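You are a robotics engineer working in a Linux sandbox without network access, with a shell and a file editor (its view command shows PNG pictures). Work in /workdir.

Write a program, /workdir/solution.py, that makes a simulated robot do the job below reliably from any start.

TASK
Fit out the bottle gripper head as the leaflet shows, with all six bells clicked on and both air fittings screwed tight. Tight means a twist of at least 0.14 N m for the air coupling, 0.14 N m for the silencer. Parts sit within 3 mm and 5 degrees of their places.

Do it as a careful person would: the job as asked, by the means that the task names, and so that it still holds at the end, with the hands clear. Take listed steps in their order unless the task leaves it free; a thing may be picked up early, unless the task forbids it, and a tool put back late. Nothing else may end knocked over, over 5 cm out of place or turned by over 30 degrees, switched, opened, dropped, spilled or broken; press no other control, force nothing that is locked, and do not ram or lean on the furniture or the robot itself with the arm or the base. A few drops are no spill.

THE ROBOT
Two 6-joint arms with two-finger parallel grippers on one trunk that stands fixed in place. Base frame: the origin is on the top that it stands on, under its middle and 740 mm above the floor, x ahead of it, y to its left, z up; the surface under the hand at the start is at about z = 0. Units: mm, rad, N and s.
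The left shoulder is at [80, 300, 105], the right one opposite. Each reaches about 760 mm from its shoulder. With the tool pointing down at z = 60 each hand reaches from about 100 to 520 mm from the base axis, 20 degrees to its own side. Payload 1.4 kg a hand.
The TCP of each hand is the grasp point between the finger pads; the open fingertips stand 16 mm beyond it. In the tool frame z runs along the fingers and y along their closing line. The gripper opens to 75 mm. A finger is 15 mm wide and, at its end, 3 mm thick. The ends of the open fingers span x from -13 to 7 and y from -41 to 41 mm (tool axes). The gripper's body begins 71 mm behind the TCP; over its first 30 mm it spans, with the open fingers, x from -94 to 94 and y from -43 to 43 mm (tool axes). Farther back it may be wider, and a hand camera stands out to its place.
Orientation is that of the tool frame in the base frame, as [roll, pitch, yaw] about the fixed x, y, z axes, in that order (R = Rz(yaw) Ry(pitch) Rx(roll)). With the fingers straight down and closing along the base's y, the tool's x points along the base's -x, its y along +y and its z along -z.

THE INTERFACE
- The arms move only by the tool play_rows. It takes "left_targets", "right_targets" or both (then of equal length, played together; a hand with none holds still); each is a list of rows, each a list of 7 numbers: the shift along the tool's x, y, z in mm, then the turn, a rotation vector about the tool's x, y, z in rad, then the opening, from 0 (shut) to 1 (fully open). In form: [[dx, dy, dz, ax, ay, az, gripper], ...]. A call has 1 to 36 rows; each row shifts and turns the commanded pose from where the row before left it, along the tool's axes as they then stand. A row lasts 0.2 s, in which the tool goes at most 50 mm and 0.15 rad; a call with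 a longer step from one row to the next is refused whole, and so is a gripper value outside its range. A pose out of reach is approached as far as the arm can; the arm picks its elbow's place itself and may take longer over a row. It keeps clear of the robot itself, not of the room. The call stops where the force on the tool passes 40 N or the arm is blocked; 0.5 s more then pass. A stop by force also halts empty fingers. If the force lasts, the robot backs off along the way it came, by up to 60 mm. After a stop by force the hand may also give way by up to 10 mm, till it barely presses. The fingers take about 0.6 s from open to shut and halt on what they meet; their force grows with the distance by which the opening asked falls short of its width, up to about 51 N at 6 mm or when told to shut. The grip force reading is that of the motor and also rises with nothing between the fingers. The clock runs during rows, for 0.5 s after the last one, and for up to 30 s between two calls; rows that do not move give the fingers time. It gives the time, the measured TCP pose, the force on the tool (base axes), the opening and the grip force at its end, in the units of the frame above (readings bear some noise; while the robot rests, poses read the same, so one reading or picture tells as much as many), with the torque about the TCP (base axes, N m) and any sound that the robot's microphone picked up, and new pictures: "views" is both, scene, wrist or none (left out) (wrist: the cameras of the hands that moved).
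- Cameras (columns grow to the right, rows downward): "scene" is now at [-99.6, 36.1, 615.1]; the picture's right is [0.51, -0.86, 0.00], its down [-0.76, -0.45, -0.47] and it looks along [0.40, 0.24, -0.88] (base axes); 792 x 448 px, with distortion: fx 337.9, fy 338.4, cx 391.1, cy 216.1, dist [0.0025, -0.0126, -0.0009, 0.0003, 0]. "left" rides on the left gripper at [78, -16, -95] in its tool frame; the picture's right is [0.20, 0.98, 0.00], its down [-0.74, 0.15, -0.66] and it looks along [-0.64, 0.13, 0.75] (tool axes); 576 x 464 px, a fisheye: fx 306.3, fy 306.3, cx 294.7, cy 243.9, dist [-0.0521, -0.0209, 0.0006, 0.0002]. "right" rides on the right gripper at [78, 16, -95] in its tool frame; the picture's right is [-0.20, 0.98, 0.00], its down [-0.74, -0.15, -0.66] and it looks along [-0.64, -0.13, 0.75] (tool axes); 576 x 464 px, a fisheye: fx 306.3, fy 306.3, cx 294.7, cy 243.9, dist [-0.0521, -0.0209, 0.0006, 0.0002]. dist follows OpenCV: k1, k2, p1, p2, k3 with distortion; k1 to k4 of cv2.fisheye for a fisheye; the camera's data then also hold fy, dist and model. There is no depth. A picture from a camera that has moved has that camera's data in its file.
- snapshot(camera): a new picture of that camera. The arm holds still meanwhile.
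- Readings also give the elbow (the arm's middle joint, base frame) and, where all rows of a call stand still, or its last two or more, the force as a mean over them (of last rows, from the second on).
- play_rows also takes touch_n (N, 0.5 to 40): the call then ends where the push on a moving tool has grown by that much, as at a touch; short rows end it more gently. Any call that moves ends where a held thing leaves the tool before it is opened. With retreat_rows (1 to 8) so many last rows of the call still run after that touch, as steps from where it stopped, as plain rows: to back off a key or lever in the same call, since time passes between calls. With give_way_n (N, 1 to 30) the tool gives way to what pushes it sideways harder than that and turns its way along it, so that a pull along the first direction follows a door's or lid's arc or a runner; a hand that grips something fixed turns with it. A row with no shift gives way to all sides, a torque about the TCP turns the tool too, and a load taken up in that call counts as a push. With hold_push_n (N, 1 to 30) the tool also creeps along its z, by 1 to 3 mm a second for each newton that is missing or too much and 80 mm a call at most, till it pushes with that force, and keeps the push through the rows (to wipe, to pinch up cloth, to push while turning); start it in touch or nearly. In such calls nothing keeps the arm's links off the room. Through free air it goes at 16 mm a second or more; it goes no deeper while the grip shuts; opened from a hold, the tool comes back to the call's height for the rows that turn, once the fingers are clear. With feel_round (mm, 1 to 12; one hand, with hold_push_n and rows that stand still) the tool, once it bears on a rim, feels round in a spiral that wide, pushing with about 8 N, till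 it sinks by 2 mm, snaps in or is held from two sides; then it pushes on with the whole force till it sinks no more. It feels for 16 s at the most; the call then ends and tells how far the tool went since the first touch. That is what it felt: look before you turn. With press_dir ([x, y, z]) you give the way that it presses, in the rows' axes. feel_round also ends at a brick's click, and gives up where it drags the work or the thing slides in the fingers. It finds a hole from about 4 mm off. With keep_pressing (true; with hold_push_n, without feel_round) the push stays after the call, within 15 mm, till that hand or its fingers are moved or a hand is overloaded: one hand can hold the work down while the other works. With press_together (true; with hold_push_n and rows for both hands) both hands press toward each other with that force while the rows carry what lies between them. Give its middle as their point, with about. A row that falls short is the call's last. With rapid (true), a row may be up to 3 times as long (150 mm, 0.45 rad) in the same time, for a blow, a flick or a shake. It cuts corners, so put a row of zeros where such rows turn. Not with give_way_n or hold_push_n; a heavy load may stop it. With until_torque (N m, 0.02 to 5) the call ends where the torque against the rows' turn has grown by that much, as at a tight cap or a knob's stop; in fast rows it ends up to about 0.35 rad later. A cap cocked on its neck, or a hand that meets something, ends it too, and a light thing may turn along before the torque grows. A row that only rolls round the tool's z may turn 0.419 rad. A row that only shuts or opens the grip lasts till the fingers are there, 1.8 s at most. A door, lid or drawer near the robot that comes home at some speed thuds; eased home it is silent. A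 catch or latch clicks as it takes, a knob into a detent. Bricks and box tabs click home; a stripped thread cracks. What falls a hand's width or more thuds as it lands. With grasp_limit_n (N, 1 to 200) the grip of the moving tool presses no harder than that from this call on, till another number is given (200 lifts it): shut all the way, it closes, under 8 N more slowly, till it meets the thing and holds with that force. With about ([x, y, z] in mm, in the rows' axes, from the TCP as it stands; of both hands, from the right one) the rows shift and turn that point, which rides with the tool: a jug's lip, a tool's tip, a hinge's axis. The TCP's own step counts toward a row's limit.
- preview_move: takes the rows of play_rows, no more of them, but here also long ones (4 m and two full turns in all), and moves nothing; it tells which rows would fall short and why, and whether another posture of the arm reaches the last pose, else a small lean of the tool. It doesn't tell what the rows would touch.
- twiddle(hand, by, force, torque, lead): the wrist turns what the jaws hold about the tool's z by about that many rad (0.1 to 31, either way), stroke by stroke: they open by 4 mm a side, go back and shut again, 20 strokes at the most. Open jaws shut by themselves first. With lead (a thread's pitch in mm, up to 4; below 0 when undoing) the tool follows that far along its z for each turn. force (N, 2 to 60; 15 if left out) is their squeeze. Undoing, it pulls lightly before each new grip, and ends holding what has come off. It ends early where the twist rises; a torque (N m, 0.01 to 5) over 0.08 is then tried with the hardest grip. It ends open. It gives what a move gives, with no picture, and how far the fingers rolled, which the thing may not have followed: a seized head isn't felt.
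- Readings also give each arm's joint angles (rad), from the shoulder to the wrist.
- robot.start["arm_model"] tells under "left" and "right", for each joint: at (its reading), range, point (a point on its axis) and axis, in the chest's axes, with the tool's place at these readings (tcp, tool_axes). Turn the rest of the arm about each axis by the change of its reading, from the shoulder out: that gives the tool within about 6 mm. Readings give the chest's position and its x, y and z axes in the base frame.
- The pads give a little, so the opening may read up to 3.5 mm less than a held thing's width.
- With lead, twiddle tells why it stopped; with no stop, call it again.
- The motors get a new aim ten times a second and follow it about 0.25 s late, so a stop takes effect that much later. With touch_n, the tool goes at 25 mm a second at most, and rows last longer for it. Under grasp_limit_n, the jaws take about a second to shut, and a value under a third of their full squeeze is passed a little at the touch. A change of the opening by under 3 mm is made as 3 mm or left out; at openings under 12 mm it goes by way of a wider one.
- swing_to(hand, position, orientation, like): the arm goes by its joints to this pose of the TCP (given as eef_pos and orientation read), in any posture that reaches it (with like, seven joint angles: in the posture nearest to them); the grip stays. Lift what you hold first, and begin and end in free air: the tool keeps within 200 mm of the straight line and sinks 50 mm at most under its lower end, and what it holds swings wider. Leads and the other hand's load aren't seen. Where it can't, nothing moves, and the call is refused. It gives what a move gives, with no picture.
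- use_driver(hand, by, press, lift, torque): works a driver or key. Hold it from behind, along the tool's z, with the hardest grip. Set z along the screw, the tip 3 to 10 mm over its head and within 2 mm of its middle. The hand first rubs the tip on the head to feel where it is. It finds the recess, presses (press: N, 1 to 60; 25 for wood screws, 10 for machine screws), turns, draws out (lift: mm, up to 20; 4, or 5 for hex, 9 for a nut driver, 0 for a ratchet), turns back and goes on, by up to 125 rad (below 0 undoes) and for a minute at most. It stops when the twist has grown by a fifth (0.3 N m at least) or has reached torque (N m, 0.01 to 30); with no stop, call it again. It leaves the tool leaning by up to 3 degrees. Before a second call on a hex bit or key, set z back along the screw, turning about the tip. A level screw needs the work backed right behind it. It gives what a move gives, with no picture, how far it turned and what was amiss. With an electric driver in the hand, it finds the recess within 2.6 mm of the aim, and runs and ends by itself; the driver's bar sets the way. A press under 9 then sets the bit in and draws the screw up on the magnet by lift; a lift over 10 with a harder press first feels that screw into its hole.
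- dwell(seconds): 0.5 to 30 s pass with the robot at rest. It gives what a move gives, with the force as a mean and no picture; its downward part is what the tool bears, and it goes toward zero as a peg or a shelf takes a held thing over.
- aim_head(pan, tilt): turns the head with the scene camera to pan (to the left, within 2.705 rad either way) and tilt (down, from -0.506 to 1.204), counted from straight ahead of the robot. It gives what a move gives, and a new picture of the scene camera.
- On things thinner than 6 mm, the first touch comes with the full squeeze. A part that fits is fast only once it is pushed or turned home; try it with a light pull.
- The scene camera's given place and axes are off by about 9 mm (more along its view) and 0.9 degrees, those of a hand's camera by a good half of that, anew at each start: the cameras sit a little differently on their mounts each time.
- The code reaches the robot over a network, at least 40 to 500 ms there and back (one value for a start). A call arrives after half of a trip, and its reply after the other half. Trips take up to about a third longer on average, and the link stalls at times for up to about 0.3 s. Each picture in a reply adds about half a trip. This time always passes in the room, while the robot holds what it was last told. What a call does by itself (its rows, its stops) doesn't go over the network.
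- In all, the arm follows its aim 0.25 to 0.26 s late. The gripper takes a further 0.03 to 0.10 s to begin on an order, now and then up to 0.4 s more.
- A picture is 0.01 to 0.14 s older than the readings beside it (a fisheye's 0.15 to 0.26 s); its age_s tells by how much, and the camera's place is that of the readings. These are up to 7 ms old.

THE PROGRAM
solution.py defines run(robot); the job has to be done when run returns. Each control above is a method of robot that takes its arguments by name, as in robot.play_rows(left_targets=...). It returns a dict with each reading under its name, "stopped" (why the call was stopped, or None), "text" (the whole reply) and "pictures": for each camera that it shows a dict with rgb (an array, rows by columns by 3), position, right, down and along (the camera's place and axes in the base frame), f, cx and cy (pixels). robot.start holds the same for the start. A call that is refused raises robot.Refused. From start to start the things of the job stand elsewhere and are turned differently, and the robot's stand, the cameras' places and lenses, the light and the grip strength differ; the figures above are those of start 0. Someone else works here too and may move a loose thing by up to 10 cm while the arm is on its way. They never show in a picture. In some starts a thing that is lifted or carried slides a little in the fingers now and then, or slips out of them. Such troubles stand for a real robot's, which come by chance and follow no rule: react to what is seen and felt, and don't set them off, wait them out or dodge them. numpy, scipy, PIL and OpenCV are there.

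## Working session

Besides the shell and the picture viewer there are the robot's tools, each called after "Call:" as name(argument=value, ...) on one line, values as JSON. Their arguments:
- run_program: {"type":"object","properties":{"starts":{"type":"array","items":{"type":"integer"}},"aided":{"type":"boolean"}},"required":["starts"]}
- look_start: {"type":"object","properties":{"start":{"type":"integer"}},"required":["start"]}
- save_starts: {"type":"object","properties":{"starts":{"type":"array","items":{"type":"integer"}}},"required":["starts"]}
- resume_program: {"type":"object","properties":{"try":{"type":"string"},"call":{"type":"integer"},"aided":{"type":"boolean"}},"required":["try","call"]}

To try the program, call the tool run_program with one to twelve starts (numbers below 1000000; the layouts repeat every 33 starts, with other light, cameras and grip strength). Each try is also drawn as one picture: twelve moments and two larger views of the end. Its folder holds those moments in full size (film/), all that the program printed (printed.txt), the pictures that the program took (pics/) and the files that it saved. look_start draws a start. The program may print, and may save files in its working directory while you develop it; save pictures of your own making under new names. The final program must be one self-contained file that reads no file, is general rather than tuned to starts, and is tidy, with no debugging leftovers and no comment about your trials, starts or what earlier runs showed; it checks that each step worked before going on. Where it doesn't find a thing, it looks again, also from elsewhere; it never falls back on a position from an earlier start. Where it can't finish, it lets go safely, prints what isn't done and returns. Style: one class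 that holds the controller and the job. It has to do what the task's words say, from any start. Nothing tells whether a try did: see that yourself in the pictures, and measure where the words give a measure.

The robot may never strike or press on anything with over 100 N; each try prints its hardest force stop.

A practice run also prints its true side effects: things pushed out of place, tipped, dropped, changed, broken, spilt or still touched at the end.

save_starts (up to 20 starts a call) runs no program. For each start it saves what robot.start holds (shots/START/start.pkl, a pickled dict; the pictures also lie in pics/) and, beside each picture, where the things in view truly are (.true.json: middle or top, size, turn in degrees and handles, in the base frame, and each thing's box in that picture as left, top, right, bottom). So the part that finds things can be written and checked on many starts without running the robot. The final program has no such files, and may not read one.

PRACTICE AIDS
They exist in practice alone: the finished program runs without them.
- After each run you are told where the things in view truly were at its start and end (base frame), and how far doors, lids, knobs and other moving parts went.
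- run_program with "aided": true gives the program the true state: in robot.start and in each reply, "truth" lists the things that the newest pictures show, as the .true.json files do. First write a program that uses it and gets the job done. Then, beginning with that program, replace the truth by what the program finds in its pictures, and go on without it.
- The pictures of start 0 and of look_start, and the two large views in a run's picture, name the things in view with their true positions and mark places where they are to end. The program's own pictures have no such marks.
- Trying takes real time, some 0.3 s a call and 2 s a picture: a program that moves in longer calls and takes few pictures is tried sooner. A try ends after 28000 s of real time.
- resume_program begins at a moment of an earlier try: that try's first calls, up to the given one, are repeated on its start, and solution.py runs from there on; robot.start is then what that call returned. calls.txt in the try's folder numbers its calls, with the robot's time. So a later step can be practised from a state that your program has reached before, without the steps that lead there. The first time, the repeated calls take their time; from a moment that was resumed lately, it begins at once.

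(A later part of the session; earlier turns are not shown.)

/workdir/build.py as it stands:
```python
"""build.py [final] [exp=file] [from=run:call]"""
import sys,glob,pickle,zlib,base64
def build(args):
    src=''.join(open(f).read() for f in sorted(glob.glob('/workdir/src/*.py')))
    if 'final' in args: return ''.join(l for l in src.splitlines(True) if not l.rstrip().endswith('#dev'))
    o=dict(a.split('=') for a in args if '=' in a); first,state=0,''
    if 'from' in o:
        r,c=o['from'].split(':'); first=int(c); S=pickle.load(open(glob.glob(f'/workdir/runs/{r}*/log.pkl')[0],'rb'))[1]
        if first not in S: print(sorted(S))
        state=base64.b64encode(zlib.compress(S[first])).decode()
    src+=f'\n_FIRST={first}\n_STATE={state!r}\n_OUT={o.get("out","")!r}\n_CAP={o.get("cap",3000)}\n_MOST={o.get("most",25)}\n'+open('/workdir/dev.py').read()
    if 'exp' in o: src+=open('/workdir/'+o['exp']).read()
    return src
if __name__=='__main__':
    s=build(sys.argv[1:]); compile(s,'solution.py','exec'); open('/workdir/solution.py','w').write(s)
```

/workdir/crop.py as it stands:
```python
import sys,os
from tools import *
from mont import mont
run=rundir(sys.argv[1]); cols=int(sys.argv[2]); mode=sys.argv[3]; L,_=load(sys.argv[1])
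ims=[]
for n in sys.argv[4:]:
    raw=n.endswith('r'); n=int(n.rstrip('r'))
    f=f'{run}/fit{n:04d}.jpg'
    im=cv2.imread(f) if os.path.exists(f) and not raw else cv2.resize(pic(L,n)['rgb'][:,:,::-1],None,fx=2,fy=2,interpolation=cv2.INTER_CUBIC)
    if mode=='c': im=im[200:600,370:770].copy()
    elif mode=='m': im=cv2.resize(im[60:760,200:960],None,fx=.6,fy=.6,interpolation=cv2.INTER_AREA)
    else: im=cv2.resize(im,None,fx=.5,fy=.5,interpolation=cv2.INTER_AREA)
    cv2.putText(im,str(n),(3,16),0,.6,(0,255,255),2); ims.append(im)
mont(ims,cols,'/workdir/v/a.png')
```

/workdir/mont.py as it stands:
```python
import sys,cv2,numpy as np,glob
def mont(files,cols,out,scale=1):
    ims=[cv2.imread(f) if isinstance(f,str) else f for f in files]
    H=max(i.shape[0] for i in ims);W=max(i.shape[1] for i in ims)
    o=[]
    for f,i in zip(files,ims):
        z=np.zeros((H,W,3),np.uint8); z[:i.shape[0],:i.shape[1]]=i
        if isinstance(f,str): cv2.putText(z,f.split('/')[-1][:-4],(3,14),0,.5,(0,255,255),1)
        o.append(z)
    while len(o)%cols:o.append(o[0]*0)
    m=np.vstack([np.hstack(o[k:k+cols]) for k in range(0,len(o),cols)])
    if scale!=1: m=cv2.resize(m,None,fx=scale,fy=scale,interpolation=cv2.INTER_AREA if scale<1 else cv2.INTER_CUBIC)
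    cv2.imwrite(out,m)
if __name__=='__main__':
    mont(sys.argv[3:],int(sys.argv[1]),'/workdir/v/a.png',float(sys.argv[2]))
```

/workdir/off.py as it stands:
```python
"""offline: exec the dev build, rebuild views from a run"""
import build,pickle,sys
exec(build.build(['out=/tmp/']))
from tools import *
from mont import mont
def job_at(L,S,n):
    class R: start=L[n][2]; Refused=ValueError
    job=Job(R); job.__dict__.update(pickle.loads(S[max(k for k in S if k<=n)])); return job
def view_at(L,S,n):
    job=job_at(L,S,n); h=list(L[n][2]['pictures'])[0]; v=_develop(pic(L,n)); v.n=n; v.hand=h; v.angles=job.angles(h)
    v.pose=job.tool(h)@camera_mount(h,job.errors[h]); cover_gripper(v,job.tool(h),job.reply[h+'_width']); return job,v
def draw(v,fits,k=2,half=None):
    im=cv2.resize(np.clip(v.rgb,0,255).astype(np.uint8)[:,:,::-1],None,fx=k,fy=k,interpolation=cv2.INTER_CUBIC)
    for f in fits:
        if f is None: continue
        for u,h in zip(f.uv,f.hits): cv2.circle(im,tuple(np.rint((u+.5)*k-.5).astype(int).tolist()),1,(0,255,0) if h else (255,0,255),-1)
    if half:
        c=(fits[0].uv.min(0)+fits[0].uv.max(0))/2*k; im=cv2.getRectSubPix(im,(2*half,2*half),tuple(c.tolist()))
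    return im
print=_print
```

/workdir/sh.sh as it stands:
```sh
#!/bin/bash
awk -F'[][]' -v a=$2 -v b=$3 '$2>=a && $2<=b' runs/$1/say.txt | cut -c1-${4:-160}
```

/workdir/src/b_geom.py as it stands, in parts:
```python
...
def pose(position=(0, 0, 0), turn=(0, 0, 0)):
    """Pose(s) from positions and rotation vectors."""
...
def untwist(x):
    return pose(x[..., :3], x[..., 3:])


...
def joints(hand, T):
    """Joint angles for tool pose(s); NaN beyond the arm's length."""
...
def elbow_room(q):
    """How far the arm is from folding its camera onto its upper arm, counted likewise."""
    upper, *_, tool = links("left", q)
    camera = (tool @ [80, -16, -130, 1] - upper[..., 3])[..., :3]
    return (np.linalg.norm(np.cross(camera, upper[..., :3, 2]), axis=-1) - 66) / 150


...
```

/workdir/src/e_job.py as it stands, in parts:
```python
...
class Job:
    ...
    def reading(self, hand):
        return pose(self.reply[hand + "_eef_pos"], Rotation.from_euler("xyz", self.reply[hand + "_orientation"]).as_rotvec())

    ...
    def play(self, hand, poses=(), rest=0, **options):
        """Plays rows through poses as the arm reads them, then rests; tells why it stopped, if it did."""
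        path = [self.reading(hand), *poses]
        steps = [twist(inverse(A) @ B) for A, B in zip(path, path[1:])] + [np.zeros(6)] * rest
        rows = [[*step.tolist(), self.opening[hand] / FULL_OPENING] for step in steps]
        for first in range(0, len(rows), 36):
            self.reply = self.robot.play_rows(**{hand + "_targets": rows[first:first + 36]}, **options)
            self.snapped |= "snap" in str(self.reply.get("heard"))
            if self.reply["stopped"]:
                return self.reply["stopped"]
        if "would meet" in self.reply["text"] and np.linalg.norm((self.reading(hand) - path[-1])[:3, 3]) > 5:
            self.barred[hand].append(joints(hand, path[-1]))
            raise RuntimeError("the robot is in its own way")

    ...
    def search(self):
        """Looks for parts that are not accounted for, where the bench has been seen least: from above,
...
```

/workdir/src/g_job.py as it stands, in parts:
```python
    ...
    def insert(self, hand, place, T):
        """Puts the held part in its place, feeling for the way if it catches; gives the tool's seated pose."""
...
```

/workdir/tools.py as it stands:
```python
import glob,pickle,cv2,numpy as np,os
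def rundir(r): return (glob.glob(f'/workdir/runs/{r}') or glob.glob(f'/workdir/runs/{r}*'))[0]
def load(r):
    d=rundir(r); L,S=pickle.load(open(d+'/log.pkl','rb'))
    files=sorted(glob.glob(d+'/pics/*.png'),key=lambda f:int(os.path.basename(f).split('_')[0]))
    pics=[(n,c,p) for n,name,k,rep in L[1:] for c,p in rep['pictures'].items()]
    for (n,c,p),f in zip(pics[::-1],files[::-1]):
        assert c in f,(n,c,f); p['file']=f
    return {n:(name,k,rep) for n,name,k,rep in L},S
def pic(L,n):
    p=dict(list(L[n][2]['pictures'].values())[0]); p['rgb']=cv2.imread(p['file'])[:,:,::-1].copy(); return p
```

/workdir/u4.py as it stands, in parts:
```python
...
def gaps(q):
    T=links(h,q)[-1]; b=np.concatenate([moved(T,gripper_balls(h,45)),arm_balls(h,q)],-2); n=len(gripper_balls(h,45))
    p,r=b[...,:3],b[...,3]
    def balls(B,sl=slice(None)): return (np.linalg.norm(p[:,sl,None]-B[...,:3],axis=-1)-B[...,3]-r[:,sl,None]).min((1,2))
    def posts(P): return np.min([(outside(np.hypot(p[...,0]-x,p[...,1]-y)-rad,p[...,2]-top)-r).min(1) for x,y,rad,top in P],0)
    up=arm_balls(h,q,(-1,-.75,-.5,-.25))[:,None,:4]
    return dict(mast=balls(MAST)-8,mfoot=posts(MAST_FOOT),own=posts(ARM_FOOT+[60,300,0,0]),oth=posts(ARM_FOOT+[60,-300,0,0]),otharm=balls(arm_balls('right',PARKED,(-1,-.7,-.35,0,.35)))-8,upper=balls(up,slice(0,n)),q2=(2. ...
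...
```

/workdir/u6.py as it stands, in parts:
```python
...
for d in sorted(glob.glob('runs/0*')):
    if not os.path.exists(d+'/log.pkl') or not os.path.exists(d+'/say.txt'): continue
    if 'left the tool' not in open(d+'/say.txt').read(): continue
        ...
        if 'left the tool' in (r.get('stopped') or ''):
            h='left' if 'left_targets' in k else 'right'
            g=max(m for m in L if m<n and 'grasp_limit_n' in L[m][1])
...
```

```bash
cd /workdir; grep -l selfcol *.py; cat $(grep -l selfcol *.py | head -2) | head -70; grep -l preview_move x*.py; cat $(grep -l preview_move x*.py | tail -1)
```

```text
u3.py
u4.py
u5.py
exec(open('off.py').read())
import re
out=pickle.load(open('runs/019_start5/prev.pkl','rb'))+pickle.load(open('runs/019_start8/prev.pkl','rb'))
good=[];bad=[];import collections;why=collections.Counter()
for h,qs,r in out:
    m=re.search(r'short: row (\d+).*?\(row \d+: (.*?); short by ([\d.]+) mm and ([\d.]+)',r['text'])
    if not m: good+=list(qs); continue
    k=int(m[1])-1; good+=list(qs[:k]); why[m[2]]+=1
    if 'body' in m[2]: bad.append(qs[k])
print(why); good=np.array(good);bad=np.array(bad); print(len(good),len(bad))
pickle.dump((good,bad),open('selfcol.pkl','wb'))
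h='left'
def moving(q):
    up,fo,pi,wr,to=links(h,q); P={}
    for t in (0,.25,.5,.75,1): P['fore%.2f'%t]=(fo[:,:3,3]*(1-t)+pi[:,:3,3]*t)
    for x in (-55,-28,0,28): 
        for z in (-37,0,40): P[f'wr{x},{z}']=(wr@[x,0,z,1])[:,:3]
    for x in (-80,-44,0,40,80):
        for y in (-30,0,30):
            for z in (-130,-100,-80,-40,0): P[f'to{x},{y},{z}']=(to@[x,y,z,1])[:,:3]
    return P,up,fo
def seg(p,a,b):
    a=np.asarray(a,float);b=np.asarray(b,float);d=b-a;t=(((p-a)*d).sum(-1)/(d*d).sum(-1)).clip(0,1);return np.linalg.norm(p-a-t[...,None]*d,axis=-1)
ou,of,op,ow,ot=links('right',PARKED)
def feats(q):
    P,up,fo=moving(q);F={}
    fixed={'mast0':((0,0,0),(0,0,70)),'mast1':((0,0,0),(0,0,130)),'mast2':((0,0,110),(-160,0,560)),'own':((60,300,0),(60,300,105)),'own2':((60,300,0),(60,300,60)),'upper':(up[:,:3,3],fo[:,:3,3]),'oth':((60,-300,0),(60,-300,105)),'othup':(ou[:3,3],of[:3,3]),'othfo':(of[:3,3],op[:3,3])}
    for k,p in P.items():
        for n,(a,b) in fixed.items():
            if n=='upper' and k in('fore0.00','fore0.25'): continue
            F[k,n]=seg(p,a,b)
    F['q2','']=-q[:,2]*100
    return F
G,B=feats(good),feats(bad); left=np.ones(len(bad),bool)
for it in range(16):
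    k=max(G,key=lambda k:(left&(B[k]<np.sort(G[k])[5])).sum()); th=np.sort(G[k])[5]; c=left&(B[k]<th)
    print(k,round(th,1),c.sum(),bad[c].mean(0).round(2)); left&=~c
print(left.sum())
exec(open('off.py').read())
good,bad=pickle.load(open('selfcol.pkl','rb')); h='left'
def gaps(q):
    T=links(h,q)[-1]; b=np.concatenate([moved(T,gripper_balls(h,45)),arm_balls(h,q)],-2); n=len(gripper_balls(h,45))
    p,r=b[...,:3],b[...,3]
    def balls(B,sl=slice(None)): return (np.linalg.norm(p[:,sl,None]-B[...,:3],axis=-1)-B[...,3]-r[:,sl,None]).min((1,2))
    def posts(P): return np.min([(outside(np.hypot(p[...,0]-x,p[...,1]-y)-rad,p[...,2]-top)-r).min(1) for x,y,rad,top in P],0)
    up=arm_balls(h,q,(-1,-.75,-.5,-.25))[:,None,:4]
    return dict(mast=balls(MAST)-8,mfoot=posts(MAST_FOOT),own=posts(ARM_FOOT+[60,300,0,0]),oth=posts(ARM_FOOT+[60,-300,0,0]),otharm=balls(arm_balls('right',PARKED,(-1,-.7,-.35,0,.35)))-8,upper=balls(up,slice(0,n)),q2=(2.45-q[:,2])*100)
G,B=gaps(good[::3]),gaps(bad)
K=list(G); Bm=np.array([B[k] for k in K]); Gm=np.array([G[k] for k in K])
for i,k in enumerate(K):
    own=Bm.argmin(0)==i
    print(k,own.sum(),'bad pct',np.percentile(Bm[i][own],[5,50,80,95,100]) if own.any() else '', 'good low',np.percentile(Gm[i],[0,.1,1,3]))
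for m in (0,3,10,15,20): print(m,(Bm.min(0)>m).mean(),(Gm.min(0)<m).mean())
for q,b in zip(bad[Bm.min(0)>8],Bm.T[Bm.min(0)>8]): print(q,b.round())
x8.py

def experiment(job):
    for job.working in SIDE: job.swing(job.working, PARKED)
    out=[]; rnd=np.random.default_rng(int(abs(job.reply['head pan, tilt'][0])*1000))
    for hand in SIDE:
        for q0 in (0.6, 1.3, 2.3):
            job.working=hand
            job.swing(hand, np.array([q0,-0.3,1.3,1.4,1.57,0.0]))
            n=0
            while n<130:
                p=np.array([rnd.uniform(-200,260),rnd.uniform(-250,420)*SIDE[hand],rnd.uniform(10,110)])
                bearing=np.arctan2(*(p-shoulder(hand))[1::-1])
                T=pose(p)@leaning(bearing+rnd.uniform(-1.6,1.6),rnd.uniform(-0.5,0.9))
                q=joints(hand,T)
                if not leeway(q)>0.03 or abs(q[0]-q0)>0.5: continue
                a=job.angles(hand); top=joints(hand,above(T,110))
                if not leeway(top)>0.03: top=(a+q)/2
                qs=np.vstack([np.linspace(a,top,7)[1:],np.linspace(top,q,13)[1:]])
                path=[job.reading(hand),*links(hand,qs)[-1]]
                rows=[[*twist(inverse(A)@B).tolist(),0.6] for A,B in zip(path,path[1:])]
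                r=job.robot.r.preview_move(**{hand+'_targets':rows}); n+=1
                out.append((hand,qs,{k:v for k,v in r.items() if k!='pictures'}))
                if len(out)<4: say(out[-1][2])
        job.swing(hand,PARKED)
    _pk.dump(out,open('prev.pkl','wb'))
```

```bash
cd /workdir; cat > /tmp/k5.py <<'E'
import os; os.chdir('/workdir'); import sys; sys.path.insert(0,'/workdir')
exec(open('off.py').read())
import re
src=open('u4.py').read(); exec(src[src.index('good,bad='):src.index('G,B=gaps')])
ev=[]
for d in sorted(glob.glob('runs/02[12]_*')):
    L,S=pickle.load(open(d+'/log.pkl','rb'))
    for (n0,_,_,r0),(n,name,k,r) in zip(L,L[1:]):
        if 'would meet' in r['text']:
            hand='left' if 'left_targets' in k else 'right'
            m=re.search(r"\(row (\d+): the arm would meet the robot's body; short by ([\d.]+)",r['text'])
            if not m: continue
            T=pose(r0[hand+'_eef_pos'],Rotation.from_euler('xyz',r0[hand+'_orientation']).as_rotvec())
            for row in k[hand+'_targets'][:int(m[1])]: T=T@untwist(np.array(row[:6]))
            q=joints(hand,T); g=gaps(q[None]); ev.append(q)
            print(d[5:],n,hand[0],T[:3,3].round(),q,'er %.0f'%(elbow_room(q)*150),{a:int(b[0]) for a,b in g.items() if b[0]<40})
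pickle.dump(np.array(ev),open('/tmp/ev.pkl','wb'))
E
python3 /tmp/k5.py | cut -c1-220
```

```text
021_start11 291 r [  90. -418.   49.] [-1.35 -0.55  2.51  1.09  1.72  0.7 ] er 41 {'own': 24, 'upper': 21, 'q2': -5}
021_start13 109 r [ 120. -399.   39.] [-1.22 -0.5   2.53  1.07  1.6   0.65] er 39 {'own': 14, 'upper': 16, 'q2': -8}
021_start13 110 r [ 120. -399.   39.] [-1.22 -0.5   2.53  1.07  1.6   0.65] er 39 {'own': 14, 'upper': 16, 'q2': -8}
021_start13 111 r [ 120. -399.   39.] [-1.22 -0.5   2.53  1.07  1.6   0.65] er 39 {'own': 14, 'upper': 16, 'q2': -8}
021_start13 112 r [ 120. -399.   39.] [-1.22 -0.5   2.53  1.07  1.6   0.65] er 39 {'own': 14, 'upper': 16, 'q2': -8}
021_start3 276 r [ 94. 173.  66.] [ 1.5   0.59  1.3   0.84  1.57 -0.03] er 180 {'oth': 15, 'otharm': 31}
022_start29 128 r [ 163. -321.   50.] [-0.09 -0.62  2.53  1.17  1.44 -0.85] er 25 {'own': 12, 'upper': 1, 'q2': -7}
022_start29 143 r [ 161. -321.   65.] [-0.22 -0.69  2.5   1.22  1.37 -0.83] er 20 {'own': 5, 'upper': 2, 'q2': -4}
022_start29 151 r [ 165. -319.   82.] [-1.21 -0.5   2.53  1.4   1.21  0.95] er 86 {'own': 0, 'upper': -10, 'q2': -7}
022_start29 165 r [ 151. -325.   55.] [-0.01 -0.56  2.5   1.22  1.55 -0.7 ] er 14 {'own': 3, 'upper': -2, 'q2': -5}
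022_start29 504 r [118. 172.  30.] [1.45 0.7  1.25 0.87 1.65 0.27] er 188 {'mfoot': 37, 'oth': 17, 'otharm': 33}
022_start29 515 r [117. 172.  28.] [1.47 0.55 1.54 0.57 1.7  0.27] er 221 {'mfoot': 18, 'oth': 17}
022_start29 516 r [117. 172.  28.] [1.47 0.55 1.54 0.57 1.7  0.27] er 221 {'mfoot': 18, 'oth': 17}
022_start29 517 r [117. 172.  28.] [1.47 0.55 1.54 0.57 1.7  0.27] er 221 {'mfoot': 18, 'oth': 17}
022_start29 518 r [117. 172.  28.] [1.47 0.55 1.54 0.57 1.7  0.27] er 221 {'mfoot': 18, 'oth': 17}
022_start29 519 r [117. 172.  28.] [1.47 0.55 1.54 0.57 1.7  0.27] er 221 {'mfoot': 18, 'oth': 17}
022_start30 480 l [143. 367.  69.] [-0.71 -0.65  2.47  1.24  1.76  0.92] er 60 {'own': 11, 'upper': 4, 'q2': -1}
022_start7 424 r [ 23. 174.  69.] [ 1.63  0.56  1.34  0.81  1.41 -0.41] er 191 {'mast': 38, 'mfoot': 39, 'oth': 15, 'otharm': 31}
022_start7 491 l [ 61. 172.  66.] [ 1.82 -0.75  2.53  1.14  1.98  1.  ] er 46 {'own': 17, 'upper': 13, 'q2': -7}
022_start7 501 l [ 62. 171.  68.] [ 1.86 -0.64  2.48  1.22  2.05  1.32] er 70 {'own': 23, 'upper': 16, 'q2': -2}
022_start7 511 l [ 59. 172.  54.] [ 1.75 -0.85  2.61  1.02  1.87  0.66] er 16 {'own': 14, 'upper': 8, 'q2': -16}
022_start7 523 r [ 25. 175.  69.] [ 1.61  0.63  1.22  0.99  1.27 -0.95] er 213 {'oth': 33, 'otharm': 21}
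022_start7 533 r [ 23. 176.  66.] [ 1.67  0.75  1.01  1.17  1.43 -0.92] er 175 {'mast': 21, 'oth': 33, 'otharm': 14}
022_start7 543 r [ 23. 177.  67.] [1.56 0.68 1.15 1.2  1.57 1.84] er 266 {'oth': 37, 'otharm': 26}
022_start7 553 r [ 21. 178.  67.] [1.62 0.74 1.03 1.32 1.73 1.91] er 260 {'mast': 35, 'oth': 37, 'otharm': 18}
022_start7 563 r [ 27. 172.  72.] [ 1.59  0.42  1.59  0.55  1.33 -0.42] er 216 {'mfoot': 36, 'oth': 26}
022_start7 564 r [ 27. 172.  66.] [ 1.59  0.43  1.61  0.53  1.33 -0.42] er 218 {'mfoot': 32, 'oth': 26}
```

```bash
cd /workdir; python3 u4.py | cut -c1-150 | head -40; python3 - <<'E'
import pickle
o=pickle.load(open('/workdir/runs/019_start5/prev.pkl','rb'))
for h,q,r in o[:40]:
    if 'meet' in r['text']: print(r['text'][:900]); print({k:v for k,v in r.items() if k!='text'}); break
E
```

```text
mast 394 bad pct [-28.1   -9.12   0.03   7.2   13.08] good low [-25.63 -11.83  -2.73   7.8 ]
mfoot 27 bad pct [-9.53 -3.54  1.74  7.77 24.81] good low [-10.54  -3.49  12.68  34.13]
own 52 bad pct [-22.15 -11.62  -1.48  10.36  18.35] good low [-20.48 -10.78   7.75  23.17]
oth 8 bad pct [-17.33   4.91  13.26  26.53  31.05] good low [-13.49   0.17  44.67  78.64]
otharm 5 bad pct [ 5.42 13.21 20.94 25.57 27.12] good low [-12.27  -0.84  35.45  71.8 ]
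upper 82 bad pct [-21.2  -11.98  -2.08   5.65  12.97] good low [-14.71  -8.23   4.83  17.54]
q2 78 bad pct [-24.89  -2.89   5.11   8.82  14.32] good low [-35.93 -24.01  -6.55   4.62]
0 0.2306501547987616 0.04496124031007752
3 0.15479876160990713 0.06060606060606061
10 0.03560371517027864 0.10049330514446793
15 0.009287925696594427 0.14066243833685693
20 0.0046439628482972135 0.18224101479915433
[ 0.81 -0.72  2.36  1.35  1.73  0.8 ] [166. 169.  11. 400. 418.  10.   9.]
[ 0.78 -0.68  2.29  1.43  1.7   1.19] [126. 134.  13. 384. 406.  18.  16.]
[ 1.27 -0.13  2.31  1.23  1.38  0.41] [ 79.  61.  35. 271. 286.  41.  14.]
[ 1.67  0.7   1.14  0.94  1.38 -0.46] [ 22.  49. 257.  14.  13. 207. 131.]
[1.48 0.41 1.85 0.08 1.86 0.27] [ 59.  32. 185.  31.  60. 238.  60.]
[ 2.27 -0.14  1.31  1.36  1.51 -0.27] [ 11. 180. 184. 365. 338. 107. 114.]
[ 2.26 -0.68  2.34  1.41  1.39 -1.28] [102. 137.  10. 390. 404.  11.  11.]
[ 2.28 -0.18  1.35  1.39  1.62 -0.17] [  8. 168. 175. 361. 333.  98. 110.]
[ 2.26 -0.27  1.58  1.09  1.5  -0.07] [  9. 165. 158. 361. 331. 128.  87.]
[ 2.68 -0.62  2.26  1.45  1.66  1.06] [151. 168.  18. 424. 458.  19.  19.]
[ 0.58 -0.7   2.34  1.37  1.55 -0.91] [201. 196.  11. 412. 450.  13.  11.]
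[ 1.01 -0.29  2.31  1.48  1.83 -0.61] [159. 155.  20. 340. 354.  14.  14.]
[1.43 0.34 1.57 1.36 1.44 0.3 ] [ 12.   8. 173. 138. 132. 107.  88.]
[ 1.67 -0.35  2.37  1.25  1.5   0.49] [ 35.  60.  34. 290. 301.  26.   8.]
[ 1.58  0.62  1.24  1.05  1.24 -0.93] [ 51.  76. 248.  35.  27. 223. 121.]
[ 2.3  -0.13  1.43  1.37  1.55  0.35] [ 13. 164. 183. 365. 334. 119. 102.]
[ 2.29 -0.2   1.47  1.35  1.65 -0.28] [ 13. 144. 160. 349. 335.  99.  98.]
[ 2.21 -0.13  2.36  1.19  1.85 -0.58] [ 45.  51.  29. 306. 344.  31.   9.]
[ 1.85 -0.36  1.89  1.2   1.02 -0.88] [ 10.  78. 108. 322. 286. 108.  56.]
[ 2.28 -0.14  1.35  1.4   1.52  0.29] [ 10. 175. 189. 374. 331. 113. 110.]
[ 2.26 -0.15  1.4   1.38  1.48  0.31] [ 10. 172. 186. 369. 332. 115. 105.]
[ 2.29  0.02  1.66  1.36  1.78 -0.53] [ 11.  49. 151. 297. 318. 100.  79.]
[ 2.28 -0.24  1.47  1.21  1.56 -0.02] [  8. 173. 168. 367. 333. 122.  98.]
[ 2.31 -0.1   1.4   1.38  1.61 -0.06] [ 11. 149. 168. 360. 333.  97. 105.]
[ 0.93 -0.21  2.37  1.2   1.36  0.44] [128. 114.  33. 312. 354.  38.   8.]
[ 1.   -0.31  2.32  1.39  1.73 -0.52] [152. 145.  26. 340. 353.  13.  13.]
[ 0.51 -0.38  2.3   1.42  1.7  -0.58] [225. 213.  25. 415. 453.  13.  15.]
[1.51 0.51 1.53 0.61 1.89 0.53] [ 41.  25. 221.  35.  54. 234.  92.]
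left hand would fall short: row 9, 10, 11, 12, 13, 14, 15, 16, 17, 18 (row 9: the arm would meet the robot's body; short by 4.0 mm and 0.0 rad; no clear posture reaches the last pose from here; it does with the tool turned by [0.384, 0.349, 0.035] rad about the base axes)
{'stopped': None, 'left hand would fall short': "row 9, 10, 11, 12, 13, 14, 15, 16, 17, 18 (row 9: the arm would meet the robot's body; short by 4.0 mm and 0.0 rad; no clear posture reaches the last pose from here; it does with the tool turned by [0.384, 0.349, 0.035] rad about the base axes)"}
```

```bash
cd /workdir; ./sh.sh 022_start18 125 316 150 | grep -v 'search' | head -70; rm -f v/a.png; python3 crop.py 022_start18 4 m $(./sh.sh 022_start18 140 300 | grep ' pick ' | sed 's/\[\([0-9]*\)\].*/\1/' | head -8)
```

```text
[125]    lower off [ 0.1 -0.2 -0.6] [ 0.2  0.  -0.2] F [-1.8, 0.3, 2.0] Mz 0.01 w 12.5 52.1  T
[130]   sits 1.0 0.0
[130] pin right cost -3.4 [ 495. -591.    1.] 0 -> [-41.26 -82.52   0.  ] lean 20 t 203.8
[134]   pick (0.91, array([1.03, 2.07, 0.22]))
[137]   grip 12.5 52.2 [-0.58  1.09  0.23]
[139] stopped: stopped in row 9 (right hand): the held thing left the tool; the commanded pose is now the measured one
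[139] heard: thud
[139] !! Trying again: a move was stopped: stopped in row 9 (right hand): the held thing left the tool; the commanded pose is now the measured one
[145] pin right cost 62.9 [ 516. -541.   18.] 112 -> [ 363. -495.   19.] lean 20 t 224.6
[148]   pick (0.99, array([-2.98,  2.16,  2.62]))
[154]   grip 31.3 51.2 [-0.31  0.72  0.12]
[154] !! Trying again: the fingers missed a pin
[156] stopped: stopped in row 1 (right hand): the force on the tool passed its limit at 40 N (the readings are from after the stop); the commanded pos
[160] pin right cost 66.8 [ 513. -539.   20.] 113 -> [ 339. -570.   19.] lean 20 t 244.5
[163]   pick (0.24, array([10.79,  2.07,  1.18]))
[164] pin right cost 5.9 [ 525. -546.   20.] 112 -> [ 308. -544.   20.] lean 34 t 252.2
[168]   pick (0.94, array([1.27, 0.96, 0.04]))
[172]   grip 0.0 39.9 [2.64 0.41 0.95]
[172] !! Trying again: the fingers missed a pin
[178] pin right cost 6.1 [ 526. -545.   20.] 113 -> [ 308. -545.   19.] lean 34 t 275.1
[181]   pick (0.0, array([ 0.,  0., -0.]))
[182] pin right cost 14.2 [ 557. -460.   20.] 112 -> [ 336. -522.   26.] lean 15 t 286.0
[186]   pick (0.63, array([-1.77, -3.08,  0.02]))
[193]   grip 0.0 39.9 [ 7.58 -4.79 -0.45]
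[193] !! Trying again: the fingers missed a pin
[199] pin right cost 8.3 [ 556. -464.   20.] 113 -> [ 338. -521.   23.] lean 16 t 312.0
[203]   pick (0.72, array([-7.21,  2.58,  0.4 ]))
[203] pin right cost 73.9 [ 548. -461.   20.] 113 -> [ 288. -549.   19.] lean 11 t 321.0
[207]   pick (0.6, array([ 0.34, -0.05, -0.37]))
[214]   grip 31.3 50.9 [ 2.59  0.67 -1.06]
[214] !! Trying again: the fingers missed a pin
[220] pin right cost 82.6 [ 549. -461.   20.] 113 -> [ 262. -525.   19.] lean 11 t 343.4
[223]   pick (0.66, array([-2.75,  1.  ,  0.22]))
[230]   grip 30.7 47.8 [ 2.95  1.33 -0.74]
[230] !! Trying again: the fingers missed a pin
[236] pin right cost 78.7 [ 546. -460.   20.] 113 -> [ 312. -524.   19.] lean 11 t 364.2
[239]   pick (0.62, array([ 1.79,  1.05, -0.09]))
[246]   grip 31.0 51.2 [ 2.91  0.19 -0.35]
[246] !! Trying again: the fingers missed a pin
[252] pin right cost 92.6 [ 548. -459.   20.] 113 -> [ 287. -524.   19.] lean 11 t 385.9
[255]   pick (0.57, array([4.71, 0.35, 0.04]))
[257] stopped: stopped in row 1 (right hand): the held thing left the tool; the commanded pose is now the measured one
[257] !! Trying again: a move was stopped: stopped in row 1 (right hand): the held thing left the tool; the commanded pose is now the measured one
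[263] pin right cost 8.4 [ 553. -459.   20.] 113 -> [ 309. -544.   22.] lean 32 t 403.6
[266]   pick (0.91, array([10.13, -1.67, -0.05]))
[273]   grip 12.8 51.9 [ 1.71 -0.43  0.84]
[278]   held [0.05, 0.93] [13.48 -4.57 -9.12 -1.28  0.86 -1.99]
[280]    down off [0.1 0.4 0.3] [ 0.2 -0.   0.3] F [-1.3, 1.9, 1.7] Mz -0.01 w 12.8 51.6  T
[282] pin right cost 59.8 [ 289. -525.   19.] 112 -> [ 362. -521.   19.] lean 9 t 436.1
[286]   pick (0.9, array([-1.4 ,  0.83,  2.65]))
[289]   grip 12.5 52.0 [0.38 0.56 0.55]
[294]   held [0.74, 0.95] [ 5.35 -0.06  0.85  0.07  1.13  0.2 ]
[296]    down off [-0.2 -0.4  0.9] [ 0.1  0.3 -0.2] F [-0.4, 0.1, 0.3] Mz 0.02 w 12.5 52.1  T
[298] pin right cost 12.8 [ 376. -506.   19.] 112 -> [273.  47.  28.] lean 35 t 458.8
[302]   pick (0.65, array([-0.74,  0.04,  0.59]))
[305]   grip 12.8 51.8 [-0.7   1.24  0.9 ]
[310]   held [0.03, 0.6] [ 8.32  0.34  6.15 -0.08  4.94  0.64]
[312]    down off [0.6 1.7 0.9] [ 0.2 -0.4  0.2] F [0.4, -0.6, 0.3] Mz -0.01 w 12.5 51.8  T
[316] !! Not done: pin, sleeve, bell, coupling, silencer
[316] cpu 67 wall 731 sim 493
```

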